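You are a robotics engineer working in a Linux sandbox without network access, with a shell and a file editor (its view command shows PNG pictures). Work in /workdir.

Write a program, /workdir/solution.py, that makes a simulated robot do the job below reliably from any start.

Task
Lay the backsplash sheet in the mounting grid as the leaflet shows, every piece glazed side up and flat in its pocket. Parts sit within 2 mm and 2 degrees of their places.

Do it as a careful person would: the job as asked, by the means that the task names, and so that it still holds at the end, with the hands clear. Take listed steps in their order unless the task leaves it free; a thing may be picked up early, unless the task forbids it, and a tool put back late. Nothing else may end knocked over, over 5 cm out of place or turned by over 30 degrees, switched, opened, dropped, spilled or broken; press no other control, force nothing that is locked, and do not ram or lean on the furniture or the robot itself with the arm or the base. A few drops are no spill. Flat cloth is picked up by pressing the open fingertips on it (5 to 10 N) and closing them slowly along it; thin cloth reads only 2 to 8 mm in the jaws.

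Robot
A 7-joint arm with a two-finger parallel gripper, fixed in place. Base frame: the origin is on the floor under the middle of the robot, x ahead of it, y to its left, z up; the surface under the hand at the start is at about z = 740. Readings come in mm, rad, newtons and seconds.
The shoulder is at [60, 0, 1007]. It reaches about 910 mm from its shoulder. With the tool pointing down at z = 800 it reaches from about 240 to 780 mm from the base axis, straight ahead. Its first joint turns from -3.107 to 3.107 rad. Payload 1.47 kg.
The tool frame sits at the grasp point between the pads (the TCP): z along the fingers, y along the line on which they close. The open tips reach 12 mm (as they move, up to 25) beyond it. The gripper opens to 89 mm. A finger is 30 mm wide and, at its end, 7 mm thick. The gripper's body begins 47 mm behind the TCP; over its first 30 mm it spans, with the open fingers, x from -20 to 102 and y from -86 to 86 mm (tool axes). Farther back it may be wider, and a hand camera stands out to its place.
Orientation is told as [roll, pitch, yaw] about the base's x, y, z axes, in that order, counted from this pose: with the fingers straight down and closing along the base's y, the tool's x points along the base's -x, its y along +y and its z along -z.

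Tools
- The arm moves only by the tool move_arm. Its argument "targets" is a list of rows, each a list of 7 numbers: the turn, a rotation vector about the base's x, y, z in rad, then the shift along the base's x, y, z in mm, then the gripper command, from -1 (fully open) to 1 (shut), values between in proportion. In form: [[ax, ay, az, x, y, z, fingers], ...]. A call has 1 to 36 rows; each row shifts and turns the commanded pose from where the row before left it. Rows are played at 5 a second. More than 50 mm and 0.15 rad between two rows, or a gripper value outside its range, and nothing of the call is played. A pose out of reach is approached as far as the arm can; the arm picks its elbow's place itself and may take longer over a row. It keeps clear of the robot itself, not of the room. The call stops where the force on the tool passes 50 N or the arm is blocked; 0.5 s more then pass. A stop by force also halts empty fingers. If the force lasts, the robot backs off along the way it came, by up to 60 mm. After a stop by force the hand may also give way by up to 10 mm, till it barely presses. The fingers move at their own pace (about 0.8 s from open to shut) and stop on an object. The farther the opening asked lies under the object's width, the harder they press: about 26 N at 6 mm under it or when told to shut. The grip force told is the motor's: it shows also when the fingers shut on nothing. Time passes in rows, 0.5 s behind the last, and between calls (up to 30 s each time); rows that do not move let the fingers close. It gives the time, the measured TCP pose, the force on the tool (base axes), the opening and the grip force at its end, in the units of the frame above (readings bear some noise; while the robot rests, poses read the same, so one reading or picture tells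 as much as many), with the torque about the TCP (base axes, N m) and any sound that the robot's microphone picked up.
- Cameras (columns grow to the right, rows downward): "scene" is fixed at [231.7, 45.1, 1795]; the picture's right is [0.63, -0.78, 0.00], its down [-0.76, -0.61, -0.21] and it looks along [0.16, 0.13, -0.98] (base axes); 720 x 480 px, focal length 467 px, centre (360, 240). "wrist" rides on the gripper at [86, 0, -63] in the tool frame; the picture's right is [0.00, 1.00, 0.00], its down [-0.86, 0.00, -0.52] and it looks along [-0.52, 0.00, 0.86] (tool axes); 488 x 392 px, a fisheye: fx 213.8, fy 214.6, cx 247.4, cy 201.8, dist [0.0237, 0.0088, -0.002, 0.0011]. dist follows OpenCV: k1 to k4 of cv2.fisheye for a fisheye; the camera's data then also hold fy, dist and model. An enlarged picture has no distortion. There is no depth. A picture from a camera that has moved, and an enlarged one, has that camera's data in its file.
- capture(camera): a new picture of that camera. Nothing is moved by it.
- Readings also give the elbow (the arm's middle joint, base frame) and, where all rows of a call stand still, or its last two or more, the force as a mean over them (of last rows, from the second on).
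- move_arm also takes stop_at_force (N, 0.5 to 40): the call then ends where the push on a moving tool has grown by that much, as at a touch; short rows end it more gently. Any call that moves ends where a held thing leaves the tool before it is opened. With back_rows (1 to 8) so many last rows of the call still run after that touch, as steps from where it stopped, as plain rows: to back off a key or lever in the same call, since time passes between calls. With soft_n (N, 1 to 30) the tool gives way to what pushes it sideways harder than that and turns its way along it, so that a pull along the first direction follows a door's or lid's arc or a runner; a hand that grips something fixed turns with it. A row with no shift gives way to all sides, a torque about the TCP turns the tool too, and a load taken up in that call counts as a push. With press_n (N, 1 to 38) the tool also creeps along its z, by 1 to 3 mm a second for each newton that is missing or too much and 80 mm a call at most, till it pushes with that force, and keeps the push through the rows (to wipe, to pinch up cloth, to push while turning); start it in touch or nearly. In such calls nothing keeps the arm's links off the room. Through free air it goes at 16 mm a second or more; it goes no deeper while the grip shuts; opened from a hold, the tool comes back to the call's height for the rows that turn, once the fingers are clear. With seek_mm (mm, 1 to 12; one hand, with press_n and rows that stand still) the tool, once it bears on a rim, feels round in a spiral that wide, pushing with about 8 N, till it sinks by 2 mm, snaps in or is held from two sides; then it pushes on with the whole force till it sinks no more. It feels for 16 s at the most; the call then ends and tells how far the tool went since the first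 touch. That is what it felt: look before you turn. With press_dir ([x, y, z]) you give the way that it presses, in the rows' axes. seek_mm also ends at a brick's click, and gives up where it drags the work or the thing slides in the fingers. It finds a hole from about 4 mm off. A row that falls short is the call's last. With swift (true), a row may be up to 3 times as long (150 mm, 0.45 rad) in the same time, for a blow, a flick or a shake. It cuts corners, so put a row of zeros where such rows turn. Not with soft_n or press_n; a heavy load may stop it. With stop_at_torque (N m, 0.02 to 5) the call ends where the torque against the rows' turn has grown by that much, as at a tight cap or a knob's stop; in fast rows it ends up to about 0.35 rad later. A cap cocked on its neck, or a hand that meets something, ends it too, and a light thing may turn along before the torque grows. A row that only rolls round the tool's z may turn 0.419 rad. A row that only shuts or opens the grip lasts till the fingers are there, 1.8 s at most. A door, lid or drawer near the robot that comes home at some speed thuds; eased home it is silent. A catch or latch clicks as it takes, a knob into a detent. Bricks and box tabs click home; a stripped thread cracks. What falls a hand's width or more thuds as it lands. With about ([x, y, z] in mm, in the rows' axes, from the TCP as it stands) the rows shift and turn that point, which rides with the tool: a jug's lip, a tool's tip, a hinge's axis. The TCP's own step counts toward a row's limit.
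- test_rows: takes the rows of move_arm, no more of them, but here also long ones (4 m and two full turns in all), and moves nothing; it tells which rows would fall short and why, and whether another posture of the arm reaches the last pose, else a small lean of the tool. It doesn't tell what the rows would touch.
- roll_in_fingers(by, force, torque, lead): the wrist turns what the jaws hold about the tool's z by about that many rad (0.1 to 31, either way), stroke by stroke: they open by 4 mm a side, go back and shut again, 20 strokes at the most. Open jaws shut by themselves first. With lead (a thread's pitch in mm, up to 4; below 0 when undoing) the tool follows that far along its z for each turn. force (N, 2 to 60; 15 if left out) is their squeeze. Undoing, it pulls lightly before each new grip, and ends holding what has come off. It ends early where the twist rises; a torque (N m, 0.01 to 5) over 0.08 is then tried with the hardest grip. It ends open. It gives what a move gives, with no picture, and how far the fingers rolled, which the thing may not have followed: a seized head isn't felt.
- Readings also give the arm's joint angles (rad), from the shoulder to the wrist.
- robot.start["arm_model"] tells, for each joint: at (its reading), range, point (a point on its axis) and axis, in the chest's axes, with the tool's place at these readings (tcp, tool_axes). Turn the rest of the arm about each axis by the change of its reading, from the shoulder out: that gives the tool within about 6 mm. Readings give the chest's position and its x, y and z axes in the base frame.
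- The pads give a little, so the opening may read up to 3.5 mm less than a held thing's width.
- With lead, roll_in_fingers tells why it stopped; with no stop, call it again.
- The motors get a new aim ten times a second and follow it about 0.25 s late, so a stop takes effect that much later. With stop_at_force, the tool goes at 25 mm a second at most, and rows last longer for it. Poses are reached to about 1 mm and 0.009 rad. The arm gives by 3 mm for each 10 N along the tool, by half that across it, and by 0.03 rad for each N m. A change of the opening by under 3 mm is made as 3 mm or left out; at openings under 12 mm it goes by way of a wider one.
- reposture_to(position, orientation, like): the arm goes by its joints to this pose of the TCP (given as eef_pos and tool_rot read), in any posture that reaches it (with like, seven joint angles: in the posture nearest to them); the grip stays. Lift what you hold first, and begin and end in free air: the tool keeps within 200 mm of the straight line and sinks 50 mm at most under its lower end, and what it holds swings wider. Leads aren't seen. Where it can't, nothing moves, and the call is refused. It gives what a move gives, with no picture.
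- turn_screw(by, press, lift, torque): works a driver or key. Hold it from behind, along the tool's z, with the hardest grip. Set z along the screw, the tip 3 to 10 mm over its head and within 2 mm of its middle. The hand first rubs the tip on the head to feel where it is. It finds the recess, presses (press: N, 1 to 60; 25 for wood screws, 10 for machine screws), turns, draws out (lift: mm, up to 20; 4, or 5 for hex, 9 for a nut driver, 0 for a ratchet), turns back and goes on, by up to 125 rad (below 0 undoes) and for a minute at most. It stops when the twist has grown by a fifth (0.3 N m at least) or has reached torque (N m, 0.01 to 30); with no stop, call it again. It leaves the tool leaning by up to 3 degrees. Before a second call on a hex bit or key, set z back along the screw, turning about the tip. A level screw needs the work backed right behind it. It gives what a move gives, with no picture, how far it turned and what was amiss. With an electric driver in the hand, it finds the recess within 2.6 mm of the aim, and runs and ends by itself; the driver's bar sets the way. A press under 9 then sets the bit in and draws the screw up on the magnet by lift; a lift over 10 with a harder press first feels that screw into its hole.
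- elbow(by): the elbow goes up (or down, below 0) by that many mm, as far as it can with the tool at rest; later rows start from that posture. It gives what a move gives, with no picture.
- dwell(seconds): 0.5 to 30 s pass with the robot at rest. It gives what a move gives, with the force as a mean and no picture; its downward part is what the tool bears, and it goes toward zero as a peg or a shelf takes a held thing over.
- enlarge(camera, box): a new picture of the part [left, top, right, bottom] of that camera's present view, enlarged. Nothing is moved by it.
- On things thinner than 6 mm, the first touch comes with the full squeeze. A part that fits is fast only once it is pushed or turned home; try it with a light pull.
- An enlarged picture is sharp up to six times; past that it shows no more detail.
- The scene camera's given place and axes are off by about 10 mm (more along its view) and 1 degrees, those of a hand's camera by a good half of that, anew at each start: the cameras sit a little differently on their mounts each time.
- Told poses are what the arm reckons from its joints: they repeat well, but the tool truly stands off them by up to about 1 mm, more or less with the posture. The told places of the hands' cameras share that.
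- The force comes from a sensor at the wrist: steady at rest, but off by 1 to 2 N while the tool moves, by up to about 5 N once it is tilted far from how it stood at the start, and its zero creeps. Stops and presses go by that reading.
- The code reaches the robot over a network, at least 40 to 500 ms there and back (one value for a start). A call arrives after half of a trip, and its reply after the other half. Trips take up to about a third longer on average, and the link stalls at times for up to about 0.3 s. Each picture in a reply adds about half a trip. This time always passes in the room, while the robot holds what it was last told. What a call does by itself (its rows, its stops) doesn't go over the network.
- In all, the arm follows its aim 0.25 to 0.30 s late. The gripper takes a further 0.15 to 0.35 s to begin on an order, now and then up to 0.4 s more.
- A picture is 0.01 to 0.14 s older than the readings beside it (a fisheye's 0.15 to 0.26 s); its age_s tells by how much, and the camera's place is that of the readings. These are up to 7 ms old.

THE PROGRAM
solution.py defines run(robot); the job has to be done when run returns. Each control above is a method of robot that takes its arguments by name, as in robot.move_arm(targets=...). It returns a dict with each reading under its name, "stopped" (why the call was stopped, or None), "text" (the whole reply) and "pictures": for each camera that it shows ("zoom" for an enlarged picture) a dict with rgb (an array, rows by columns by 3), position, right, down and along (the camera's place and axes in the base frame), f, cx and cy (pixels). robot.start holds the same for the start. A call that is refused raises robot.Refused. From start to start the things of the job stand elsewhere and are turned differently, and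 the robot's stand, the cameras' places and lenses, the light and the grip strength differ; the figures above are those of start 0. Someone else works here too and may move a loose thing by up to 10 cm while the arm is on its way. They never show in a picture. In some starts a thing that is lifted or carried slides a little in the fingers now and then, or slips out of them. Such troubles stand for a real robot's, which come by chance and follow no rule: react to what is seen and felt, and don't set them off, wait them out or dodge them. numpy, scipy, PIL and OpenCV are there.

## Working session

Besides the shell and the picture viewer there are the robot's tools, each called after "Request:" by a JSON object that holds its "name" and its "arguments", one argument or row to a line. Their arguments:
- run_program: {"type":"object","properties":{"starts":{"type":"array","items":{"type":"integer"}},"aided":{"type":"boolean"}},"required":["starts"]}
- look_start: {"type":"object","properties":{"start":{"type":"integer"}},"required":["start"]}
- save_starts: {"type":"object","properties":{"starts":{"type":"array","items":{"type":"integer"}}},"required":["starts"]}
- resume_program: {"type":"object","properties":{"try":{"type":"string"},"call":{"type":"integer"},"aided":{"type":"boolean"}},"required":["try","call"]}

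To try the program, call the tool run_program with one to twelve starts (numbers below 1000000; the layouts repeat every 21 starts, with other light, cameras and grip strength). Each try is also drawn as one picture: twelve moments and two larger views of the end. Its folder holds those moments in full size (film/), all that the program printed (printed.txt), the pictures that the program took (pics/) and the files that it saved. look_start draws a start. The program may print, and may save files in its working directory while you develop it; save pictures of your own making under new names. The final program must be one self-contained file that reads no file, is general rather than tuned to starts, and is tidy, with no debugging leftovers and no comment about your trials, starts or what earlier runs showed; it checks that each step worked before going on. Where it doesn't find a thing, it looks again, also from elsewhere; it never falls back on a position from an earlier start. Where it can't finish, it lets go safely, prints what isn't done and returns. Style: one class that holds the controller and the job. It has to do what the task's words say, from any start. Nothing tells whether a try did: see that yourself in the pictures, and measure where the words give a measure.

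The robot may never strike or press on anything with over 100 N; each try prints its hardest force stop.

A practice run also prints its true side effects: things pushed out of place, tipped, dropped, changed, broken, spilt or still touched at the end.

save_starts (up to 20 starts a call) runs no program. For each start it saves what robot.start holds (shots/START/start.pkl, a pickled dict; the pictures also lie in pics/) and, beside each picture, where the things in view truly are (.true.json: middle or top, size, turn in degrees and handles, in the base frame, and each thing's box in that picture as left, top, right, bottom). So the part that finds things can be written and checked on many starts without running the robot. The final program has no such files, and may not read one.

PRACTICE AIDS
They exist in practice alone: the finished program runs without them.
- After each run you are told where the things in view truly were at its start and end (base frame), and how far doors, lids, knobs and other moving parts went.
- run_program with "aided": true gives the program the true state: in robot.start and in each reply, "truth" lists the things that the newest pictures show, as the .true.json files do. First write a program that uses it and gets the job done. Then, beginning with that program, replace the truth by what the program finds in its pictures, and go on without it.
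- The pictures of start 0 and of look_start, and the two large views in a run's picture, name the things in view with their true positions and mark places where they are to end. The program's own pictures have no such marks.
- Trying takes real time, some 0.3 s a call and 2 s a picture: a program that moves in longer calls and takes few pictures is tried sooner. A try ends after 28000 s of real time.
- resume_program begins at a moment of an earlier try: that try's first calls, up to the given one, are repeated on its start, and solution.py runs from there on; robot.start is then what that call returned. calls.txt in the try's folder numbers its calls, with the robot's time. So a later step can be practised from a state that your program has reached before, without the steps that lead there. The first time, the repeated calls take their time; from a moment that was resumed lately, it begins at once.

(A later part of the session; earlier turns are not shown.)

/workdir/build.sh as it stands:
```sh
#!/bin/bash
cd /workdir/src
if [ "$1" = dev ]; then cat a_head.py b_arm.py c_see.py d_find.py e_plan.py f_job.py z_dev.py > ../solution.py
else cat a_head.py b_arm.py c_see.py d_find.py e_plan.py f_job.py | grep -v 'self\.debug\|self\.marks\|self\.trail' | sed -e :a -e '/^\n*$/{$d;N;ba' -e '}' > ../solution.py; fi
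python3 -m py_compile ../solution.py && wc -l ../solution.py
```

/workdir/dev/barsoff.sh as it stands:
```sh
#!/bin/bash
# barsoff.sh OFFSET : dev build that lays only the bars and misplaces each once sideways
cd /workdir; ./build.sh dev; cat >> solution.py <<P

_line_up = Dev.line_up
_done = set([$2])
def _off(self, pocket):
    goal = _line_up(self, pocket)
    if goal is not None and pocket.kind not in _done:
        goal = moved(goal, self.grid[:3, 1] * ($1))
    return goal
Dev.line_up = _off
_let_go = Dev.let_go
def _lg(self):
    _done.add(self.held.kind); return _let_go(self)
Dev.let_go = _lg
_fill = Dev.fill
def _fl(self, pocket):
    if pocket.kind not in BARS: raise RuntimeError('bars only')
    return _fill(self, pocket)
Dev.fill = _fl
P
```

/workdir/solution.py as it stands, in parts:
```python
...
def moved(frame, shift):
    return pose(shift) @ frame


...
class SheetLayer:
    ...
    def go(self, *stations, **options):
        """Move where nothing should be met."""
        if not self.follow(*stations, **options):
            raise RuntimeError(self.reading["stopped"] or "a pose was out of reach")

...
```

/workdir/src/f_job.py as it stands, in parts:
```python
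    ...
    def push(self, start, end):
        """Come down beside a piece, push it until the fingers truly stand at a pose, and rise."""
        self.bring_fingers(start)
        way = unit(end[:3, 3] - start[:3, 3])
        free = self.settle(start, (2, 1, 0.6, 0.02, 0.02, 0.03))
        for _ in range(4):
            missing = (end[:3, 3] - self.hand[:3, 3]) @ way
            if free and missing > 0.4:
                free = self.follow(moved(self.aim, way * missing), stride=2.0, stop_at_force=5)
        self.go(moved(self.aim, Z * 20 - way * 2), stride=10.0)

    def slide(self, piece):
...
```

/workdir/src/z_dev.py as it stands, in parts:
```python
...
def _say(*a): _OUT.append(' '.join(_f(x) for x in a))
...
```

Request:
{"name": "run_program", "arguments": {
  "starts": [20,79,66,5,1,2,7,9],
  "aided": true
}}

```text
start 20: the program ran to its end; ended at 515 s after 298 calls; force stops 0; side effects: none; picture: runs/050_start20/film.png
truly, at the start (base frame, mm): tile mounting grid middle [348.0, 436.0, 748.0], turned -45.0 degrees; herringbone tile middle [132.0, 476.0, 757.0], turned -154.0 degrees; herringbone tile middle [97.0, 555.0, 757.0], turned 48.0 degrees; herringbone tile middle [9.0, 625.0, 757.0], turned 161.0 degrees; herringbone tile middle [290.0, 635.0, 757.0], turned -148.0 degrees; herringbone tile middle [435.0, 261.0, 757.0], turned 45.0 degrees; herringbone tile middle [500.0, 212.0, 757.0], turned -123.0 degrees; accent tile middle [217.0, 714.0, 754.0], turned 143.0 degrees; accent tile middle [498.0, 353.0, 757.0], turned 141.0 degrees; accent tile middle [578.0, 299.0, 757.0], turned 170.0 degrees; accent tile middle [110.0, 750.0, 757.0], turned 68.0 degrees; pencil liner middle [571.0, 195.0, 760.0], turned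 45.0 degrees; brass edge trim middle [654.0, 209.0, 758.0], turned 58.0 degrees; trim board middle [530.0, 236.0, 746.0], turned -45.0 degrees
truly, at the end (base frame, mm): tile mounting grid middle [348.0, 436.0, 748.0], turned -45.0 degrees; herringbone tile middle [132.0, 476.0, 757.0], turned -154.0 degrees; herringbone tile middle [97.0, 555.0, 757.0], turned 48.0 degrees; herringbone tile middle [9.0, 625.0, 757.0], turned 161.0 degrees; herringbone tile middle [290.0, 635.0, 757.0], turned -148.0 degrees; herringbone tile middle [435.0, 261.0, 757.0], turned 45.0 degrees; herringbone tile middle [500.0, 212.0, 757.0], turned -123.0 degrees; accent tile middle [217.0, 714.0, 754.0], turned 143.0 degrees; accent tile middle [498.0, 353.0, 757.0], turned 141.0 degrees; accent tile middle [578.0, 299.0, 757.0], turned 170.0 degrees; accent tile middle [110.0, 750.0, 757.0], turned 68.0 degrees; pencil liner middle [419.0, 508.0, 762.0], turned 135.0 degrees; brass edge trim middle [431.0, 520.0, 758.0], turned 135.0 degrees; backsplash leaflet middle [626.0, 619.0, 873.0], turned -41.0 degrees; trim board middle [530.0, 236.0, 746.0], turned -45.0 degrees; tile board middle [141.0, 604.0, 746.0], turned -42.0 degrees
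Looking again: the jaws missed the liner piece
Looking again: the jaws missed the liner piece
Looking again: the jaws missed the liner piece
Looking again: the jaws missed the liner piece
Looking again: the liner piece isn't where it was seen
Looking again: the jaws missed the fallen piece
Looking again: the liner piece isn't where it was seen
Looking again: something is in the way of taking the liner piece
Looking again: stopped in row 1: the held thing left the tool; the commanded pose is now the measured one
Looking again: the jaws missed the liner piece
Stopped: a liner piece couldn't be laid
Not laid: liner, teal, teal, teal, cream, cream, cream, red, red, amber, amber

start 79: the program ran to its end; ended at 477 s after 229 calls; force stops 0; side effects: none; picture: runs/050_start79/film.png
truly, at the start (base frame, mm): tile mounting grid middle [488.0, 449.0, 748.0], turned -45.0 degrees; herringbone tile middle [276.0, 514.0, 757.0], turned 42.0 degrees; herringbone tile middle [245.0, 597.0, 757.0], turned -131.0 degrees; herringbone tile middle [106.0, 606.0, 755.0], turned -45.0 degrees; herringbone tile middle [414.0, 621.0, 757.0], turned 26.0 degrees; herringbone tile middle [556.0, 276.0, 757.0], turned 49.0 degrees; herringbone tile middle [633.0, 205.0, 757.0], turned 45.0 degrees; accent tile middle [175.0, 661.0, 757.0], turned 64.0 degrees; accent tile middle [660.0, 345.0, 757.0], turned 45.0 degrees; accent tile middle [716.0, 288.0, 757.0], turned 45.0 degrees; accent tile middle [269.0, 765.0, 757.0], turned 121.0 degrees; pencil liner middle [713.0, 195.0, 760.0], turned 45.0 degrees; brass edge trim middle [745.0, 163.0, 758.0], turned 45.0 degrees; trim board middle [672.0, 236.0, 746.0], turned -45.0 degrees
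truly, at the end (base frame, mm): tile mounting grid middle [488.0, 450.0, 748.0], turned -45.0 degrees; herringbone tile middle [276.0, 514.0, 757.0], turned 42.0 degrees; herringbone tile middle [245.0, 597.0, 757.0], turned -131.0 degrees; herringbone tile middle [106.0, 606.0, 755.0], turned -45.0 degrees; herringbone tile middle [414.0, 621.0, 757.0], turned 26.0 degrees; herringbone tile middle [556.0, 276.0, 757.0], turned 49.0 degrees; herringbone tile middle [633.0, 205.0, 757.0], turned 45.0 degrees; accent tile middle [175.0, 661.0, 757.0], turned 64.0 degrees; accent tile middle [660.0, 345.0, 757.0], turned 45.0 degrees; accent tile middle [716.0, 288.0, 757.0], turned 45.0 degrees; accent tile middle [269.0, 765.0, 757.0], turned 121.0 degrees; pencil liner middle [559.0, 520.0, 760.0], turned 135.0 degrees; brass edge trim middle [572.0, 533.0, 758.0], turned 135.0 degrees; backsplash leaflet middle [616.0, 728.0, 873.0], turned -45.0 degrees; trim board middle [672.0, 236.0, 746.0], turned -45.0 degrees; tile board middle [272.0, 618.0, 746.0], turned -48.0 degrees
Looking again: the liner piece isn't where it was seen
Looking again: the jaws missed the liner piece
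Looking again: the liner piece isn't where it was seen
Looking again: the liner piece isn't where it was seen
Looking again: the liner piece isn't where it was seen
Looking again: the liner piece isn't where it was seen
Looking again: the liner piece isn't where it was seen
Looking again: the liner piece isn't where it was seen
Stopped: bars only
Not laid: teal, teal, teal, cream, cream, cream, red, red, amber, amber

start 66: the program ran to its end; ended at 439 s after 272 calls; force stops 0; side effects: none; picture: runs/050_start66/film.png
truly, at the start (base frame, mm): tile mounting grid middle [491.0, 18.0, 748.0], turned -85.0 degrees; herringbone tile middle [439.0, 209.0, 757.0], turned -1.0 degrees; herringbone tile middle [412.0, 288.0, 757.0], turned 158.0 degrees; herringbone tile middle [390.0, 419.0, 756.0], turned -71.0 degrees; herringbone tile middle [571.0, 207.0, 757.0], turned -1.0 degrees; herringbone tile middle [442.0, -173.0, 757.0], turned 0.0 degrees; herringbone tile middle [597.0, -157.0, 757.0], turned 173.0 degrees; accent tile middle [574.0, 287.0, 757.0], turned -1.0 degrees; accent tile middle [630.0, -265.0, 753.0], turned -93.0 degrees; accent tile middle [560.0, -253.0, 757.0], turned 0.0 degrees; accent tile middle [535.0, 356.0, 757.0], turned -79.0 degrees; pencil liner middle [492.0, -316.0, 760.0], turned 0.0 degrees; brass edge trim middle [509.0, -394.0, 753.0], turned -8.0 degrees; tile board middle [506.0, 288.0, 746.0], turned -91.0 degrees; backsplash leaflet middle [771.0, 47.0, 873.0], turned -91.0 degrees
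truly, at the end (base frame, mm): tile mounting grid middle [491.0, 18.0, 748.0], turned -85.0 degrees; herringbone tile middle [439.0, 209.0, 757.0], turned -1.0 degrees; herringbone tile middle [412.0, 288.0, 757.0], turned 158.0 degrees; herringbone tile middle [390.0, 419.0, 756.0], turned -71.0 degrees; herringbone tile middle [571.0, 207.0, 757.0], turned -1.0 degrees; herringbone tile middle [442.0, -173.0, 757.0], turned 0.0 degrees; herringbone tile middle [597.0, -157.0, 757.0], turned 173.0 degrees; accent tile middle [574.0, 287.0, 757.0], turned -1.0 degrees; accent tile middle [630.0, -265.0, 753.0], turned -93.0 degrees; accent tile middle [560.0, -253.0, 757.0], turned 0.0 degrees; accent tile middle [535.0, 356.0, 757.0], turned -79.0 degrees; pencil liner middle [519.0, 38.0, 769.0], turned 163.0 degrees; brass edge trim middle [609.0, 27.0, 758.0], turned -85.0 degrees; tile board middle [506.0, 288.0, 746.0], turned -91.0 degrees; tea towel middle [583.0, 738.0, 883.0], its own corners [[492.0, 835.0, 884.0], [499.0, 638.0, 884.0], [668.0, 643.0, 883.0], [660.0, 839.0, 883.0]], 100% lying open; backsplash leaflet middle [771.0, 47.0, 873.0], turned -91.0 degrees
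Looking again: the jaws missed the trim piece
Looking again: the liner piece isn't where it was seen
Looking again: the jaws missed the liner piece
Looking again: the liner piece has slipped out
Looking again: the liner piece isn't where it was seen
Looking again: the liner piece isn't where it was seen
Looking again: the liner piece isn't where it was seen
Looking again: the liner piece isn't where it was seen
Looking again: the liner piece isn't where it was seen
Looking again: the liner piece isn't where it was seen
Looking again: the liner piece isn't where it was seen
Looking again: the liner piece isn't where it was seen
Looking again: the liner piece isn't where it was seen
Stopped: a liner piece couldn't be laid
Not laid: liner, teal, teal, teal, cream, cream, cream, red, red, amber, amber

start 5: the program ran to its end; ended at 549 s after 332 calls; force stops 0; side effects: none; picture: runs/050_start5/film.png
truly, at the start (base frame, mm): tile mounting grid middle [385.0, 318.0, 748.0], turned -49.0 degrees; herringbone tile middle [208.0, 397.0, 757.0], turned 57.0 degrees; herringbone tile middle [137.0, 465.0, 757.0], turned 45.0 degrees; herringbone tile middle [18.0, 534.0, 755.0], turned -76.0 degrees; herringbone tile middle [287.0, 502.0, 757.0], turned 45.0 degrees; herringbone tile middle [484.0, 135.0, 757.0], turned 46.0 degrees; herringbone tile middle [541.0, 79.0, 757.0], turned 46.0 degrees; accent tile middle [211.0, 680.0, 754.0], turned -72.0 degrees; accent tile middle [598.0, 275.0, 755.0], turned -18.0 degrees; accent tile middle [667.0, 210.0, 755.0], turned 28.0 degrees; accent tile middle [247.0, 612.0, 757.0], turned 35.0 degrees; pencil liner middle [621.0, 71.0, 760.0], turned 46.0 degrees; brass edge trim middle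 [654.0, 39.0, 758.0], turned 46.0 degrees; tile board middle [184.0, 512.0, 746.0], turned -45.0 degrees
truly, at the end (base frame, mm): tile mounting grid middle [385.0, 318.0, 748.0], turned -49.0 degrees; herringbone tile middle [208.0, 397.0, 757.0], turned 57.0 degrees; herringbone tile middle [137.0, 465.0, 757.0], turned 45.0 degrees; herringbone tile middle [18.0, 534.0, 755.0], turned -76.0 degrees; herringbone tile middle [287.0, 502.0, 757.0], turned 45.0 degrees; herringbone tile middle [484.0, 135.0, 757.0], turned 46.0 degrees; accent tile middle [211.0, 680.0, 754.0], turned -72.0 degrees; accent tile middle [598.0, 275.0, 755.0], turned -18.0 degrees; accent tile middle [667.0, 210.0, 755.0], turned 28.0 degrees; accent tile middle [247.0, 612.0, 757.0], turned 35.0 degrees; pencil liner middle [462.0, 385.0, 763.0], turned 131.0 degrees; brass edge trim middle [474.0, 396.0, 758.0], turned 131.0 degrees; backsplash leaflet middle [603.0, 585.0, 873.0], turned -41.0 degrees; trim board middle [579.0, 111.0, 746.0], turned -44.0 degrees; tile board middle [184.0, 512.0, 746.0], turned -45.0 degrees
Looking again: the jaws missed the liner piece
Looking again: the jaws missed the liner piece
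Looking again: stopped in row 2: the held thing left the tool; the commanded pose is now the measured one
Looking again: the jaws missed the liner piece
Looking again: the jaws missed the liner piece
Looking again: the jaws missed the liner piece
Looking again: the jaws missed the liner piece
Looking again: the liner piece isn't where it was seen
Looking again: the liner piece isn't where it was seen
Looking again: the liner piece isn't where it was seen
Looking again: the jaws missed the liner piece
Stopped: a liner piece couldn't be laid
Not laid: liner, teal, teal, teal, cream, cream, cream, red, red, amber, amber

start 1: the program ran to its end; ended at 498 s after 261 calls; force stops 0; side effects: none; picture: runs/050_start1/film.png
truly, at the start (base frame, mm): tile mounting grid middle [424.0, 409.0, 748.0], turned -42.0 degrees; herringbone tile middle [222.0, 529.0, 757.0], turned 48.0 degrees; herringbone tile middle [163.0, 583.0, 757.0], turned 48.0 degrees; herringbone tile middle [46.0, 634.0, 757.0], turned -46.0 degrees; herringbone tile middle [344.0, 679.0, 757.0], turned 61.0 degrees; herringbone tile middle [509.0, 232.0, 757.0], turned 42.0 degrees; herringbone tile middle [563.0, 172.0, 757.0], turned 42.0 degrees; accent tile middle [283.0, 749.0, 753.0], turned -20.0 degrees; accent tile middle [637.0, 350.0, 757.0], turned -101.0 degrees; accent tile middle [662.0, 267.0, 757.0], turned -133.0 degrees; accent tile middle [201.0, 707.0, 757.0], turned 17.0 degrees; pencil liner middle [642.0, 159.0, 760.0], turned 42.0 degrees; brass edge trim middle [641.0, 98.0, 758.0], turned -134.0 degrees; trim board middle [603.0, 202.0, 746.0], turned -48.0 degrees
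truly, at the end (base frame, mm): tile mounting grid middle [424.0, 409.0, 748.0], turned -42.0 degrees; herringbone tile middle [222.0, 529.0, 757.0], turned 48.0 degrees; herringbone tile middle [163.0, 583.0, 757.0], turned 48.0 degrees; herringbone tile middle [46.0, 634.0, 757.0], turned -46.0 degrees; herringbone tile middle [344.0, 679.0, 757.0], turned 61.0 degrees; herringbone tile middle [509.0, 232.0, 757.0], turned 42.0 degrees; herringbone tile middle [563.0, 172.0, 757.0], turned 42.0 degrees; accent tile middle [283.0, 749.0, 753.0], turned -20.0 degrees; accent tile middle [637.0, 350.0, 757.0], turned -101.0 degrees; accent tile middle [662.0, 267.0, 757.0], turned -133.0 degrees; accent tile middle [201.0, 707.0, 757.0], turned 17.0 degrees; pencil liner middle [491.0, 485.0, 763.0], turned 138.0 degrees; brass edge trim middle [502.0, 498.0, 758.0], turned 138.0 degrees; backsplash leaflet middle [648.0, 670.0, 873.0], turned -41.0 degrees; tile board middle [207.0, 632.0, 746.0], turned -42.0 degrees; trim board middle [603.0, 202.0, 746.0], turned -48.0 degrees
Looking again: the jaws missed the liner piece
Looking again: the jaws missed the liner piece
Looking again: the jaws missed the liner piece
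Looking again: the jaws missed the liner piece
Looking again: the jaws missed the liner piece
Looking again: the liner piece isn't where it was seen
Looking again: the liner piece isn't where it was seen
Looking again: the liner piece isn't where it was seen
Looking again: the jaws missed the liner piece
Looking again: the liner piece isn't where it was seen
Looking again: the liner piece isn't where it was seen
Looking again: the liner piece isn't where it was seen
Stopped: a liner piece couldn't be laid
Not laid: liner, teal, teal, teal, cream, cream, cream, red, red, amber, amber

start 2: the program ran to its end; ended at 234 s after 149 calls; force stops 0; side effects: none; picture: runs/050_start2/film.png
truly, at the start (base frame, mm): tile mounting grid middle [418.0, 436.0, 748.0], turned -45.0 degrees; herringbone tile middle [219.0, 512.0, 757.0], turned 128.0 degrees; herringbone tile middle [161.0, 611.0, 757.0], turned 47.0 degrees; herringbone tile middle [61.0, 640.0, 755.0], turned 18.0 degrees; herringbone tile middle [334.0, 599.0, 757.0], turned 68.0 degrees; herringbone tile middle [505.0, 261.0, 757.0], turned 45.0 degrees; herringbone tile middle [562.0, 205.0, 757.0], turned 45.0 degrees; accent tile middle [270.0, 659.0, 757.0], turned 44.0 degrees; accent tile middle [620.0, 404.0, 755.0], turned 159.0 degrees; accent tile middle [645.0, 288.0, 757.0], turned 45.0 degrees; accent tile middle [257.0, 750.0, 757.0], turned -57.0 degrees; pencil liner middle [642.0, 195.0, 760.0], turned 45.0 degrees; brass edge trim middle [675.0, 163.0, 758.0], turned 45.0 degrees; trim board middle [601.0, 236.0, 746.0], turned -45.0 degrees
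truly, at the end (base frame, mm): tile mounting grid middle [418.0, 436.0, 748.0], turned -45.0 degrees; herringbone tile middle [219.0, 512.0, 757.0], turned 128.0 degrees; herringbone tile middle [161.0, 611.0, 757.0], turned 47.0 degrees; herringbone tile middle [61.0, 640.0, 755.0], turned 18.0 degrees; herringbone tile middle [334.0, 599.0, 757.0], turned 68.0 degrees; herringbone tile middle [505.0, 261.0, 757.0], turned 45.0 degrees; herringbone tile middle [562.0, 205.0, 757.0], turned 45.0 degrees; accent tile middle [270.0, 659.0, 757.0], turned 44.0 degrees; accent tile middle [620.0, 404.0, 755.0], turned 159.0 degrees; accent tile middle [645.0, 288.0, 757.0], turned 45.0 degrees; accent tile middle [257.0, 750.0, 757.0], turned -57.0 degrees; pencil liner middle [489.0, 506.0, 760.0], turned 135.0 degrees; brass edge trim middle [502.0, 520.0, 758.0], turned 135.0 degrees; backsplash leaflet middle [661.0, 649.0, 873.0], turned -45.0 degrees; trim board middle [601.0, 236.0, 746.0], turned -45.0 degrees; tile board middle [221.0, 611.0, 746.0], turned -46.0 degrees
Looking again: the jaws missed the liner piece
Looking again: the jaws missed the liner piece
Looking again: the jaws missed the liner piece
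Stopped: bars only
Not laid: teal, teal, teal, cream, cream, cream, red, red, amber, amber

start 7: the program ran to its end; ended at 501 s after 238 calls; force stops 0; side effects: none; picture: runs/050_start7/film.png
truly, at the start (base frame, mm): tile mounting grid middle [348.0, 436.0, 748.0], turned -45.0 degrees; herringbone tile middle [138.0, 516.0, 757.0], turned 46.0 degrees; herringbone tile middle [65.0, 560.0, 757.0], turned 54.0 degrees; herringbone tile middle [2.0, 658.0, 757.0], turned -35.0 degrees; herringbone tile middle [229.0, 611.0, 757.0], turned 46.0 degrees; herringbone tile middle [445.0, 239.0, 757.0], turned 49.0 degrees; herringbone tile middle [506.0, 187.0, 757.0], turned 49.0 degrees; accent tile middle [141.0, 627.0, 757.0], turned 97.0 degrees; accent tile middle [521.0, 328.0, 757.0], turned 49.0 degrees; accent tile middle [582.0, 276.0, 757.0], turned 49.0 degrees; accent tile middle [144.0, 797.0, 753.0], turned -30.0 degrees; pencil liner middle [586.0, 184.0, 760.0], turned 49.0 degrees; brass edge trim middle [612.0, 356.0, 746.0], turned -45.0 degrees; trim board middle [542.0, 221.0, 746.0], turned -41.0 degrees
truly, at the end (base frame, mm): tile mounting grid middle [348.0, 436.0, 748.0], turned -45.0 degrees; herringbone tile middle [138.0, 516.0, 757.0], turned 46.0 degrees; herringbone tile middle [65.0, 560.0, 757.0], turned 54.0 degrees; herringbone tile middle [2.0, 658.0, 757.0], turned -35.0 degrees; herringbone tile middle [229.0, 611.0, 757.0], turned 46.0 degrees; herringbone tile middle [445.0, 239.0, 757.0], turned 49.0 degrees; herringbone tile middle [506.0, 187.0, 757.0], turned 49.0 degrees; accent tile middle [141.0, 627.0, 757.0], turned 97.0 degrees; accent tile middle [521.0, 328.0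, 757.0], turned 49.0 degrees; accent tile middle [582.0, 276.0, 757.0], turned 49.0 degrees; accent tile middle [144.0, 797.0, 753.0], turned -30.0 degrees; pencil liner middle [417.0, 505.0, 762.0], turned 135.0 degrees; brass edge trim middle [431.0, 519.0, 758.0], turned 135.0 degrees; backsplash leaflet middle [533.0, 655.0, 873.0], turned -36.0 degrees; trim board middle [542.0, 221.0, 746.0], turned -41.0 degrees; tile board middle [126.0, 619.0, 746.0], turned -44.0 degrees
Looking again: the trim piece isn't where it was seen
Looking again: the jaws missed the liner piece
Looking again: the liner piece isn't where it was seen
Looking again: the liner piece isn't where it was seen
Looking again: the liner piece isn't where it was seen
Looking again: the liner piece isn't where it was seen
Looking again: the liner piece isn't where it was seen
Looking again: the liner piece isn't where it was seen
Looking again: the liner piece isn't where it was seen
Looking again: the liner piece isn't where it was seen
Looking again: the liner piece isn't where it was seen
Looking again: the jaws missed the liner piece
Stopped: a liner piece couldn't be laid
Not laid: liner, teal, teal, teal, cream, cream, cream, red, red, amber, amber

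start 9: the program ran to its end; ended at 567 s after 322 calls; force stops 0; side effects: none; picture: runs/050_start9/film.png
truly, at the start (base frame, mm): tile mounting grid middle [348.0, 435.0, 748.0], turned -45.0 degrees; herringbone tile middle [-1.0, 655.0, 757.0], turned -161.0 degrees; herringbone tile middle [66.0, 581.0, 757.0], turned 43.0 degrees; herringbone tile middle [147.0, 809.0, 752.0], turned -14.0 degrees; herringbone tile middle [223.0, 708.0, 754.0], turned -66.0 degrees; herringbone tile middle [411.0, 245.0, 757.0], turned 46.0 degrees; herringbone tile middle [468.0, 190.0, 757.0], turned 46.0 degrees; accent tile middle [137.0, 652.0, 757.0], turned -70.0 degrees; accent tile middle [493.0, 330.0, 757.0], turned 46.0 degrees; accent tile middle [567.0, 293.0, 757.0], turned 177.0 degrees; accent tile middle [199.0, 599.0, 757.0], turned 57.0 degrees; pencil liner middle [548.0, 182.0, 760.0], turned 46.0 degrees; brass edge trim middle [581.0, 150.0, 758.0], turned 46.0 degrees; trim board middle [507.0, 222.0, 746.0], turned -44.0 degrees
truly, at the end (base frame, mm): tile mounting grid middle [348.0, 435.0, 748.0], turned -45.0 degrees; herringbone tile middle [-1.0, 655.0, 757.0], turned -161.0 degrees; herringbone tile middle [66.0, 581.0, 757.0], turned 43.0 degrees; herringbone tile middle [147.0, 809.0, 752.0], turned -14.0 degrees; herringbone tile middle [223.0, 708.0, 754.0], turned -66.0 degrees; herringbone tile middle [411.0, 245.0, 757.0], turned 46.0 degrees; herringbone tile middle [468.0, 190.0, 757.0], turned 46.0 degrees; accent tile middle [137.0, 652.0, 757.0], turned -70.0 degrees; accent tile middle [493.0, 330.0, 757.0], turned 46.0 degrees; accent tile middle [567.0, 293.0, 757.0], turned 177.0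 degrees; accent tile middle [199.0, 599.0, 757.0], turned 57.0 degrees; pencil liner middle [417.0, 505.0, 762.0], turned 135.0 degrees; brass edge trim middle [431.0, 519.0, 758.0], turned 135.0 degrees; backsplash leaflet middle [523.0, 634.0, 873.0], turned -46.0 degrees; trim board middle [507.0, 222.0, 746.0], turned -44.0 degrees; tile board middle [115.0, 626.0, 746.0], turned -47.0 degrees
Looking again: the jaws missed the liner piece
Looking again: the jaws missed the liner piece
Looking again: the jaws missed the liner piece
Looking again: the jaws missed the liner piece
Looking again: the jaws missed the liner piece
Looking again: the jaws missed the liner piece
Looking again: the jaws missed the liner piece
Looking again: the liner piece isn't where it was seen
Looking again: the jaws missed the liner piece
Looking again: the jaws missed the liner piece
Stopped: a liner piece couldn't be laid
Not laid: liner, teal, teal, teal, cream, cream, cream, red, red, amber, amber
```

```bash
cd /workdir; ./build.sh > /dev/null; for s in 20 79 66 5 1 2 7 9; do echo == $s; sed -n '/===== trim/,$p' runs/050_start$s/dev.txt | grep -E '^ +(feel|push|grasp|set_down|insert|roll_over|fill|stop|drag|plan_slide)|offset' | grep -v '===== trim' | uniq | cut -c1-90 | head -12; done; sed -n '/===== trim/,$p' runs/050_start5/dev.txt | grep -v track_grid | sed -n 12,50p | cut -c1-190
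```

```text
== 20
   grasp open 15.90 #24
!! offset 3.20
   insert [ 0.32 -0.27 -7.42  0.28 -0.1  -0.13] False 7.51 try 0 #28
   feel 3.90 #28
   grasp RAISED the jaws missed the liner piece [418.   507.36 794.1 ] #30
   feel 4.20 #36
   grasp RAISED the jaws missed the liner piece [418.3  506.96 793.8 ] #38
   feel 3.70 #44
   grasp RAISED the jaws missed the liner piece [419.1  507.16 794.  ] #46
   feel 3.80 #52
   grasp RAISED the jaws missed the liner piece [419.1  507.66 794.2 ] #54
   plan_slide [0. 0. 8.] [359.32 531.65 764.64] yaw135.4 tilt0.0 #60
== 79
   grasp open 15.90 #31
!! offset -3.20
   insert [-0.4  -0.32 -7.43 -0.22  0.15 -0.11] False 7.48 try 0 #35
   feel 3.31 #35
   grasp RAISED the jaws missed the liner piece [559.25 520.36 794.7 ] #37
   plan_slide [0. 0. 8.] [518.64 532.88 765.44] yaw135.0 tilt0.0 #43
   feel 3.48 #43
   drag [-21.45 -10.76   0.  ] #43
   grasp open 15.90 #79
   insert [-0.23 -0.12 -7.49 -0.18  0.02 -0.33] False 7.33 try 0 #83
   feel -0.09 #83
   fill ===== liner t 473.50 [ 0.82 -0.09  0.07 -1.61] #84
== 66
   grasp open 16.00 #38
!! offset -3.20
   insert [ 0.24  0.25 -7.45 -0.28 -0.15 -0.12] False 7.22 try 0 #42
   feel 4.40 #42
   push [ 0.61 -7.33 -0.  ] [-0.39 -1.02 20.1 ] #44
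   feel 5.10 #44
   grasp RAISED the jaws missed the liner piece [592.3   25.45 794.6 ] #45
   grasp open 17.10 #52
   insert RAISED the liner piece has slipped out [563.1   35.85 812.3 ] #53
   fill RAISED a liner piece couldn't be laid [505.4  412.05 865.3 ] #91
== 5
   grasp open 16.00 #24
!! offset 3.20
   insert [-0.52  0.25 -7.07 -0.17 -0.12  0.18] False 7.26 try 0 #28
   feel 3.60 #28
   grasp RAISED the jaws missed the liner piece [459.98 383.06 793.2 ] #30
   feel 3.30 #36
   grasp RAISED the jaws missed the liner piece [460.18 382.86 793.4 ] #38
   feel 3.40 #44
   stop: stopped in row 2: the held thing left the tool; the commanded pose is  [460.78 38
   grasp RAISED stopped in row 2: the held thing left the tool; the commanded pose is now 
   feel 5.00 #52
   grasp RAISED the jaws missed the liner piece [460.48 383.66 793.  ] #54
== 1
   grasp open 15.90 #24
!! offset -3.20
   insert [ 0.13  0.13 -7.42 -0.22 -0.19  0.03] False 7.61 try 0 #28
   feel 4.70 #28
   grasp RAISED the jaws missed the liner piece [491.45 483.78 794.4 ] #30
   feel 3.90 #36
   grasp RAISED the jaws missed the liner piece [490.85 483.48 794.8 ] #38
   grasp RAISED the jaws missed the liner piece [491.85 486.58 795.3 ] #45
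   feel 4.50 #51
   grasp RAISED the jaws missed the liner piece [489.85 483.68 794.8 ] #53
   grasp RAISED the jaws missed the liner piece [490.75 485.68 794.7 ] #60
   grasp RAISED the jaws missed the liner piece [491.85 485.18 794.4 ] #79
== 2
   grasp open 16.00 #24
!! offset -3.20
   insert [-0.07 -0.24 -8.4   0.06 -0.25 -0.08] False 8.14 try 0 #28
   feel 4.40 #28
   grasp RAISED the jaws missed the liner piece [489.69 507.44 794.4 ] #30
   grasp RAISED the jaws missed the liner piece [491.09 510.14 794.3 ] #37
   grasp RAISED the jaws missed the liner piece [490.19 510.24 794.4 ] #44
   feel 0.20 #50
   fill ===== liner t 231.60 [ 0.62  0.35 -0.27 -1.38] #51
== 7
   grasp open 16.10 #31
!! offset -3.20
   insert [ 0.08  0.22 -7.14 -0.23 -0.14 -0.13] False 7.38 try 0 #35
   feel 4.00 #35
   grasp RAISED the jaws missed the liner piece [419.29 507.37 794.4 ] #37
   plan_slide [0. 0. 8.] [386.8  514.63 765.14] yaw134.7 tilt0.0 #73
   feel 5.87 #73
   drag [-23.97  -1.21   0.  ] #73
   feel 4.10 #84
   grasp RAISED the jaws missed the liner piece [419.19 506.87 794.6 ] #86
   fill RAISED a liner piece couldn't be laid [417.89 505.87 835.6 ] #86
== 9
   grasp open 16.10 #24
!! offset -3.20
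   insert [-0.54  0.36 -7.19  0.4  -0.09 -0.23] False 7.03 try 0 #28
   feel 4.60 #28
   grasp RAISED the jaws missed the liner piece [418.74 506.   792.1 ] #30
   feel 4.60 #36
   grasp RAISED the jaws missed the liner piece [418.84 506.   792.7 ] #38
   feel 4.30 #44
   grasp RAISED the jaws missed the liner piece [418.24 506.   792.3 ] #46
   feel 3.90 #52
   grasp RAISED the jaws missed the liner piece [418.24 505.4  792.1 ] #54
   grasp RAISED the jaws missed the liner piece [419.74 507.5  794.7 ] #61
!! offset 3.20
   settle True [-0.04  0.57  0.01] [-0.31  0.73 -0.29] [ 0.64  0.1  -0.49] [-0.99  0.13  0.4 ] [ 0.04  0.5  -0.41 -0.17 -0.24  0.18]
   insert [-0.52  0.25 -7.07 -0.17 -0.12  0.18] False 7.26 try 0 #28
   feel 3.60 #28
   confirm False [-0.44  0.27 -0.    0.    0.    0.08] 0.99 #30
   settle True  [ 0.69 -0.21 -0.17  0.   -0.29  0.2 ]
   grasp RAISED the jaws missed the liner piece [459.98 383.06 793.2 ] #30
   lift_out RAISED the jaws missed the liner piece [459.98 383.06 793.2 ] #30
!! Looking again: the jaws missed the liner piece
   find_pieces trim* liner 0.33 0.15 0.13 0.12 teal 0.88 0.85 0.24 0.12 cream 0.96 0.93 0.87 0.14 red 0.85 0.80 amber 0.94 0.85 #33
   locate liner [459.07 381.93 764.68] yaw131.5 tilt0.0 | free [460.64 380.37 769.16] yaw131.6 tilt5.8 0.88 756.70 0.78 751.70 0.72 #34
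   shows_back False -0.02 -0.05 -0.09 #36
   shows_back False 0.39 -0.75 -0.44 #36
   locate liner [459.63 383.52 759.79] yaw131.8 tilt0.0 | free [460.13 383.54 762.62] yaw131.1 tilt2.9 0.91 756.70 0.59 751.74 0.78 #36
   feel 3.30 #36
   confirm False [ 0.43  0.08 -0.    0.    0.   -0.15] 1.00 #38
   settle True  [-0.33  0.43 -0.17  0.11 -0.   -0.15]
   grasp RAISED the jaws missed the liner piece [460.18 382.86 793.4 ] #38
   lift_out RAISED the jaws missed the liner piece [460.18 382.86 793.4 ] #38
!! Looking again: the jaws missed the liner piece
   find_pieces trim* liner 0.24 0.22 0.21 0.21 teal 0.93 0.92 0.84 0.12 cream 0.99 0.97 0.93 0.13 red 0.67 0.57 0.14 0.14 amber 0.92 0.73 #41
   locate liner [459.83 381.97 764.71] yaw-48.2 tilt0.0 | free [461.68 380.18 769.72] yaw-47.8 tilt6.2 0.81 751.74 0.76 756.70 0.68 751.70 0.76 #42
   shows_back False 0.41 -0.76 -0.46 #44
   shows_back False -0.03 -0.05 -0.09 #44
   locate liner [459.49 383.87 759.78] yaw-48.2 tilt0.0 | free [460.52 384.22 762.35] yaw-48.1 tilt3.4 0.91 756.70 0.40 751.74 0.79 #44
   feel 3.40 #44
   confirm False [ 0.98  0.25 -0.    0.    0.   -0.21] 0.99 #46
   settle True  [ 0.48 -0.07  0.33 -0.11  0.11 -0.2 ]
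   stop: stopped in row 2: the held thing left the tool; the commanded pose is  [460.78 384.36 793.4 ] [ 0.3 -0.6  1. ]
   grasp RAISED stopped in row 2: the held thing left the tool; the commanded pose is now the measured one [460.78 384.36 793.4 ] #46
   lift_out RAISED stopped in row 2: the held thing left the tool; the commanded pose is now the measured one [460.78 384.36 793.4 ] #46
!! Looking again: stopped in row 2: the held thing left the tool; the commanded pose is now the measured one
   find_pieces trim* liner 0.49 0.17 0.13 0.12 teal 0.89 0.84 0.29 0.13 cream 0.96 0.95 0.93 0.13 red 0.77 0.68 amber 0.94 0.81 #49
   locate liner [463.58 380.78 777.15] yaw130.6 tilt10.6 | free [463.58 380.78 777.15] yaw130.6 tilt19.4 0.89 #50
   shows_back False -0.22 -0.12 -0.02 #52
   shows_back False 0.40 -0.28 -0.37 #52
   locate liner [461.51 384.39 764.7 ] yaw131.5 tilt0.0 | free [462.25 384.09 764.83] yaw132.0 tilt2.2 0.79 756.70 0.82 751.74 0.82 #52
   feel 5.00 #52
   confirm False [ 0.67  0.03 -0.    0.    0.   -0.17] 1.00 #54
```

```bash
cd /workdir; cp -r src tmp/src_050; cp tmp/src_048/f_job.py tmp/src_048/e_plan.py tmp/src_048/z_dev.py src/; python3 - <<'E'
def sub(p,old,new):
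    s=open('src/'+p).read(); assert s.count(old)==1,(p,old,s.count(old)); open('src/'+p,'w').write(s.replace(old,new))
sub('f_job.py','''        self.go(moved(self.aim, Z * 20 - way * 2), stride=10.0)
''','''        self.go(moved(self.aim, -way * 5), moved(self.aim, Z * 20 - way * 5), stride=10.0)
''')
sub('f_job.py','''until the fingers truly stand at a pose, and rise."""''','''until the fingers truly stand at a pose, back off."""''')
E
cat > dev/barsrand.sh <<'E'
#!/bin/bash
# barsrand.sh SIZE DONE : as barsoff, the side chosen by the start picture
cd /workdir; dev/barsoff.sh "$1 * (1 if (int(self.robot.start['pictures']['wrist']['rgb'].sum()) + ${3:-0}) % 2 else -1)" "$2"
sed -i 's/        goal = moved(goal, self.grid\[:3, 1\] \* (\(.*\)))$/        _o = \1; _say("!! offset", _o); goal = moved(goal, self.grid[:3, 1] * _o)/' solution.py
E
chmod +x dev/barsrand.sh; dev/barsrand.sh 3.0 "" 1
```

```text
1775 ../solution.py
```

Request:
{"name": "run_program", "arguments": {
  "starts": [20,79,5,1,2,9],
  "aided": true
}}

```text
start 20: the program ran to its end; ended at 326 s after 195 calls; force stops 0; side effects: none; picture: runs/051_start20/film.png
truly, at the start (base frame, mm): tile mounting grid middle [348.0, 436.0, 748.0], turned -45.0 degrees; herringbone tile middle [132.0, 476.0, 757.0], turned -154.0 degrees; herringbone tile middle [97.0, 555.0, 757.0], turned 48.0 degrees; herringbone tile middle [9.0, 625.0, 757.0], turned 161.0 degrees; herringbone tile middle [290.0, 635.0, 757.0], turned -148.0 degrees; herringbone tile middle [435.0, 261.0, 757.0], turned 45.0 degrees; herringbone tile middle [500.0, 212.0, 757.0], turned -123.0 degrees; accent tile middle [217.0, 714.0, 754.0], turned 143.0 degrees; accent tile middle [498.0, 353.0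, 757.0], turned 141.0 degrees; accent tile middle [578.0, 299.0, 757.0], turned 170.0 degrees; accent tile middle [110.0, 750.0, 757.0], turned 68.0 degrees; pencil liner middle [571.0, 195.0, 760.0], turned 45.0 degrees; brass edge trim middle [654.0, 209.0, 758.0], turned 58.0 degrees; trim board middle [530.0, 236.0, 746.0], turned -45.0 degrees
truly, at the end (base frame, mm): tile mounting grid middle [348.0, 436.0, 748.0], turned -45.0 degrees; herringbone tile middle [132.0, 476.0, 757.0], turned -154.0 degrees; herringbone tile middle [97.0, 555.0, 757.0], turned 48.0 degrees; herringbone tile middle [9.0, 625.0, 757.0], turned 161.0 degrees; herringbone tile middle [290.0, 635.0, 757.0], turned -148.0 degrees; herringbone tile middle [435.0, 261.0, 757.0], turned 45.0 degrees; herringbone tile middle [500.0, 212.0, 757.0], turned -123.0 degrees; accent tile middle [217.0, 714.0, 754.0], turned 143.0 degrees; accent tile middle [498.0, 353.0, 757.0], turned 141.0 degrees; accent tile middle [578.0, 299.0, 757.0], turned 170.0 degrees; accent tile middle [110.0, 750.0, 757.0], turned 68.0 degrees; pencil liner middle [418.0, 506.0, 760.0], turned 135.0 degrees; brass edge trim middle [431.0, 520.0, 758.0], turned 135.0 degrees; tile board middle [141.0, 604.0, 746.0], turned -42.0 degrees; trim board middle [530.0, 236.0, 746.0], turned -45.0 degrees; backsplash leaflet middle [626.0, 619.0, 873.0], turned -41.0 degrees
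Looking again: the trim piece didn't go into its pocket
Looking again: stopped in row 2: the held thing left the tool; the commanded pose is now the measured one
Looking again: stopped in row 2: the held thing left the tool; the commanded pose is now the measured one
Looking again: the liner piece isn't where it was seen
Stopped: bars only
Not laid: teal, teal, teal, cream, cream, cream, red, red, amber, amber

start 79: the program ran to its end; ended at 811 s after 396 calls; force stops 0; side effects: none; picture: runs/051_start79/film.png
truly, at the start (base frame, mm): tile mounting grid middle [488.0, 449.0, 748.0], turned -45.0 degrees; herringbone tile middle [276.0, 514.0, 757.0], turned 42.0 degrees; herringbone tile middle [245.0, 597.0, 757.0], turned -131.0 degrees; herringbone tile middle [106.0, 606.0, 755.0], turned -45.0 degrees; herringbone tile middle [414.0, 621.0, 757.0], turned 26.0 degrees; herringbone tile middle [556.0, 276.0, 757.0], turned 49.0 degrees; herringbone tile middle [633.0, 205.0, 757.0], turned 45.0 degrees; accent tile middle [175.0, 661.0, 757.0], turned 64.0 degrees; accent tile middle [660.0, 345.0, 757.0], turned 45.0 degrees; accent tile middle [716.0, 288.0, 757.0], turned 45.0 degrees; accent tile middle [269.0, 765.0, 757.0], turned 121.0 degrees; pencil liner middle [713.0, 195.0, 760.0], turned 45.0 degrees; brass edge trim middle [745.0, 163.0, 758.0], turned 45.0 degrees; trim board middle [672.0, 236.0, 746.0], turned -45.0 degrees
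truly, at the end (base frame, mm): tile mounting grid middle [487.0, 450.0, 748.0], turned -45.0 degrees; herringbone tile middle [276.0, 514.0, 757.0], turned 42.0 degrees; herringbone tile middle [245.0, 597.0, 757.0], turned -131.0 degrees; herringbone tile middle [106.0, 606.0, 755.0], turned -45.0 degrees; herringbone tile middle [414.0, 621.0, 757.0], turned 26.0 degrees; herringbone tile middle [556.0, 276.0, 757.0], turned 49.0 degrees; herringbone tile middle [633.0, 205.0, 757.0], turned 45.0 degrees; accent tile middle [175.0, 661.0, 757.0], turned 64.0 degrees; accent tile middle [660.0, 345.0, 757.0], turned 45.0 degrees; accent tile middle [716.0, 288.0, 757.0], turned 45.0 degrees; accent tile middle [269.0, 765.0, 757.0], turned 121.0 degrees; pencil liner middle [558.0, 521.0, 760.0], turned 135.0 degrees; brass edge trim middle [572.0, 533.0, 758.0], turned 135.0 degrees; backsplash leaflet middle [616.0, 728.0, 873.0], turned -45.0 degrees; tile board middle [272.0, 618.0, 746.0], turned -48.0 degrees; trim board middle [672.0, 236.0, 746.0], turned -45.0 degrees
Looking again: the pocket couldn't be lined up
Looking again: the liner piece didn't go into its pocket
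Looking again: the jaws missed the liner piece
Looking again: the liner piece isn't where it was seen
Looking again: the liner piece didn't go into its pocket
Looking again: the liner piece didn't go into its pocket
Looking again: the liner piece didn't go into its pocket
Looking again: the jaws missed the liner piece
Stopped: bars only
Not laid: teal, teal, teal, cream, cream, cream, red, red, amber, amber

start 5: the program ran to its end; ended at 225 s after 149 calls; force stops 0; side effects: none; picture: runs/051_start5/film.png
truly, at the start (base frame, mm): tile mounting grid middle [385.0, 318.0, 748.0], turned -49.0 degrees; herringbone tile middle [208.0, 397.0, 757.0], turned 57.0 degrees; herringbone tile middle [137.0, 465.0, 757.0], turned 45.0 degrees; herringbone tile middle [18.0, 534.0, 755.0], turned -76.0 degrees; herringbone tile middle [287.0, 502.0, 757.0], turned 45.0 degrees; herringbone tile middle [484.0, 135.0, 757.0], turned 46.0 degrees; herringbone tile middle [541.0, 79.0, 757.0], turned 46.0 degrees; accent tile middle [211.0, 680.0, 754.0], turned -72.0 degrees; accent tile middle [598.0, 275.0, 755.0], turned -18.0 degrees; accent tile middle [667.0, 210.0, 755.0], turned 28.0 degrees; accent tile middle [247.0, 612.0, 757.0], turned 35.0 degrees; pencil liner middle [621.0, 71.0, 760.0], turned 46.0 degrees; brass edge trim middle [654.0, 39.0, 758.0], turned 46.0 degrees; tile board middle [184.0, 512.0, 746.0], turned -45.0 degrees
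truly, at the end (base frame, mm): tile mounting grid middle [385.0, 318.0, 748.0], turned -48.0 degrees; herringbone tile middle [208.0, 397.0, 757.0], turned 57.0 degrees; herringbone tile middle [137.0, 465.0, 757.0], turned 45.0 degrees; herringbone tile middle [18.0, 534.0, 755.0], turned -76.0 degrees; herringbone tile middle [287.0, 502.0, 757.0], turned 45.0 degrees; herringbone tile middle [484.0, 135.0, 757.0], turned 46.0 degrees; herringbone tile middle [541.0, 79.0, 757.0], turned 46.0 degrees; accent tile middle [211.0, 680.0, 754.0], turned -72.0 degrees; accent tile middle [598.0, 275.0, 755.0], turned -18.0 degrees; accent tile middle [667.0, 210.0, 755.0], turned 28.0 degrees; accent tile middle [247.0, 612.0, 757.0], turned 35.0 degrees; pencil liner middle [459.0, 385.0, 760.0], turned 132.0 degrees; brass edge trim middle [472.0, 397.0, 758.0], turned 132.0 degrees; tile board middle [184.0, 512.0, 746.0], turned -45.0 degrees; trim board middle [579.0, 111.0, 746.0], turned -44.0 degrees; backsplash leaflet middle [603.0, 585.0, 873.0], turned -41.0 degrees
Looking again: the liner piece isn't where it was seen
Stopped: bars only
Not laid: teal, teal, teal, cream, cream, cream, red, red, amber, amber

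start 1: the program ran to its end; ended at 1085 s after 620 calls; force stops 0; side effects: none; picture: runs/051_start1/film.png
truly, at the start (base frame, mm): tile mounting grid middle [424.0, 409.0, 748.0], turned -42.0 degrees; herringbone tile middle [222.0, 529.0, 757.0], turned 48.0 degrees; herringbone tile middle [163.0, 583.0, 757.0], turned 48.0 degrees; herringbone tile middle [46.0, 634.0, 757.0], turned -46.0 degrees; herringbone tile middle [344.0, 679.0, 757.0], turned 61.0 degrees; herringbone tile middle [509.0, 232.0, 757.0], turned 42.0 degrees; herringbone tile middle [563.0, 172.0, 757.0], turned 42.0 degrees; accent tile middle [283.0, 749.0, 753.0], turned -20.0 degrees; accent tile middle [637.0, 350.0, 757.0], turned -101.0 degrees; accent tile middle [662.0, 267.0, 757.0], turned -133.0 degrees; accent tile middle [201.0, 707.0, 757.0], turned 17.0 degrees; pencil liner middle [642.0, 159.0, 760.0], turned 42.0 degrees; brass edge trim middle [641.0, 98.0, 758.0], turned -134.0 degrees; trim board middle [603.0, 202.0, 746.0], turned -48.0 degrees
truly, at the end (base frame, mm): tile mounting grid middle [424.0, 409.0, 748.0], turned -42.0 degrees; herringbone tile middle [222.0, 529.0, 757.0], turned 48.0 degrees; herringbone tile middle [163.0, 583.0, 757.0], turned 48.0 degrees; herringbone tile middle [46.0, 634.0, 757.0], turned -46.0 degrees; herringbone tile middle [344.0, 679.0, 757.0], turned 61.0 degrees; herringbone tile middle [509.0, 232.0, 757.0], turned 42.0 degrees; herringbone tile middle [563.0, 172.0, 757.0], turned 42.0 degrees; accent tile middle [283.0, 749.0, 753.0], turned -20.0 degrees; accent tile middle [637.0, 350.0, 757.0], turned -101.0 degrees; accent tile middle [662.0, 267.0, 757.0], turned -133.0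 degrees; accent tile middle [201.0, 707.0, 757.0], turned 17.0 degrees; pencil liner middle [677.0, 179.0, 760.0], turned 46.0 degrees; brass edge trim middle [503.0, 498.0, 758.0], turned -42.0 degrees; trim board middle [603.0, 202.0, 746.0], turned -48.0 degrees
Looking again: the trim piece didn't go into its pocket
Looking again: the trim piece didn't go into its pocket
Looking again: stopped in row 2: the held thing left the tool; the commanded pose is now the measured one
Looking again: the trim piece didn't go into its pocket
Looking again: the trim piece didn't go into its pocket
Looking again: the jaws missed the trim piece
Looking again: the trim piece didn't go into its pocket
Looking again: the jaws missed the trim piece
Looking again: the liner piece didn't go into its pocket
Looking again: the liner piece didn't go into its pocket
Looking again: the liner piece didn't go into its pocket
Looking again: the jaws missed the fallen piece
Looking again: the liner piece isn't where it was seen
Looking again: the liner piece isn't where it was seen
Stopped: a liner piece couldn't be laid
Not laid: liner, teal, teal, teal, cream, cream, cream, red, red, amber, amber

start 2: the program ran to its end; ended at 310 s after 202 calls; force stops 0; side effects: none; picture: runs/051_start2/film.png
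truly, at the start (base frame, mm): tile mounting grid middle [418.0, 436.0, 748.0], turned -45.0 degrees; herringbone tile middle [219.0, 512.0, 757.0], turned 128.0 degrees; herringbone tile middle [161.0, 611.0, 757.0], turned 47.0 degrees; herringbone tile middle [61.0, 640.0, 755.0], turned 18.0 degrees; herringbone tile middle [334.0, 599.0, 757.0], turned 68.0 degrees; herringbone tile middle [505.0, 261.0, 757.0], turned 45.0 degrees; herringbone tile middle [562.0, 205.0, 757.0], turned 45.0 degrees; accent tile middle [270.0, 659.0, 757.0], turned 44.0 degrees; accent tile middle [620.0, 404.0, 755.0], turned 159.0 degrees; accent tile middle [645.0, 288.0, 757.0], turned 45.0 degrees; accent tile middle [257.0, 750.0, 757.0], turned -57.0 degrees; pencil liner middle [642.0, 195.0, 760.0], turned 45.0 degrees; brass edge trim middle [675.0, 163.0, 758.0], turned 45.0 degrees; trim board middle [601.0, 236.0, 746.0], turned -45.0 degrees
truly, at the end (base frame, mm): tile mounting grid middle [418.0, 436.0, 748.0], turned -45.0 degrees; herringbone tile middle [219.0, 512.0, 757.0], turned 128.0 degrees; herringbone tile middle [161.0, 611.0, 757.0], turned 47.0 degrees; herringbone tile middle [61.0, 640.0, 755.0], turned 18.0 degrees; herringbone tile middle [334.0, 599.0, 757.0], turned 68.0 degrees; herringbone tile middle [505.0, 261.0, 757.0], turned 45.0 degrees; herringbone tile middle [562.0, 205.0, 757.0], turned 45.0 degrees; accent tile middle [270.0, 659.0, 757.0], turned 44.0 degrees; accent tile middle [620.0, 404.0, 755.0], turned 159.0 degrees; accent tile middle [645.0, 288.0, 757.0], turned 45.0 degrees; accent tile middle [257.0, 750.0, 757.0], turned -57.0 degrees; pencil liner middle [489.0, 506.0, 760.0], turned 135.0 degrees; brass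 edge trim middle [502.0, 519.0, 758.0], turned 135.0 degrees; tile board middle [221.0, 611.0, 746.0], turned -46.0 degrees; trim board middle [601.0, 236.0, 746.0], turned -45.0 degrees; backsplash leaflet middle [661.0, 649.0, 873.0], turned -45.0 degrees
Looking again: the liner piece didn't go into its pocket
Looking again: the jaws missed the liner piece
Stopped: bars only
Not laid: teal, teal, teal, cream, cream, cream, red, red, amber, amber

start 9: the program ran to its end; ended at 810 s after 462 calls; force stops 0; side effects: none; picture: runs/051_start9/film.png
truly, at the start (base frame, mm): tile mounting grid middle [348.0, 435.0, 748.0], turned -45.0 degrees; herringbone tile middle [-1.0, 655.0, 757.0], turned -161.0 degrees; herringbone tile middle [66.0, 581.0, 757.0], turned 43.0 degrees; herringbone tile middle [147.0, 809.0, 752.0], turned -14.0 degrees; herringbone tile middle [223.0, 708.0, 754.0], turned -66.0 degrees; herringbone tile middle [411.0, 245.0, 757.0], turned 46.0 degrees; herringbone tile middle [468.0, 190.0, 757.0], turned 46.0 degrees; accent tile middle [137.0, 652.0, 757.0], turned -70.0 degrees; accent tile middle [493.0, 330.0, 757.0], turned 46.0 degrees; accent tile middle [567.0, 293.0, 757.0], turned 177.0 degrees; accent tile middle [199.0, 599.0, 757.0], turned 57.0 degrees; pencil liner middle [548.0, 182.0, 760.0], turned 46.0 degrees; brass edge trim middle [581.0, 150.0, 758.0], turned 46.0 degrees; trim board middle [507.0, 222.0, 746.0], turned -44.0 degrees
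truly, at the end (base frame, mm): tile mounting grid middle [348.0, 435.0, 748.0], turned -45.0 degrees; herringbone tile middle [-1.0, 655.0, 757.0], turned -161.0 degrees; herringbone tile middle [66.0, 581.0, 757.0], turned 43.0 degrees; herringbone tile middle [147.0, 809.0, 752.0], turned -14.0 degrees; herringbone tile middle [223.0, 708.0, 754.0], turned -66.0 degrees; herringbone tile middle [411.0, 245.0, 757.0], turned 46.0 degrees; herringbone tile middle [468.0, 190.0, 757.0], turned 46.0 degrees; accent tile middle [137.0, 652.0, 757.0], turned -70.0 degrees; accent tile middle [493.0, 330.0, 757.0], turned 46.0 degrees; accent tile middle [567.0, 293.0, 757.0], turned 177.0 degrees; accent tile middle [199.0, 599.0, 757.0], turned 57.0 degrees; pencil liner middle [421.0, 507.0, 762.0], turned 135.0 degrees; brass edge trim middle [432.0, 519.0, 758.0], turned 135.0 degrees; trim board middle [507.0, 222.0, 746.0], turned -44.0 degrees
Looking again: the liner piece didn't go into its pocket
Looking again: the liner piece isn't where it was seen
Looking again: the liner piece didn't go into its pocket
Looking again: the liner piece didn't go into its pocket
Looking again: the jaws missed the fallen piece
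Looking again: the liner piece isn't where it was seen
Looking again: the liner piece didn't go into its pocket
Looking again: the liner piece didn't go into its pocket
Looking again: the liner piece isn't where it was seen
Stopped: a liner piece couldn't be laid
Not laid: liner, teal, teal, teal, cream, cream, cream, red, red, amber, amber
```

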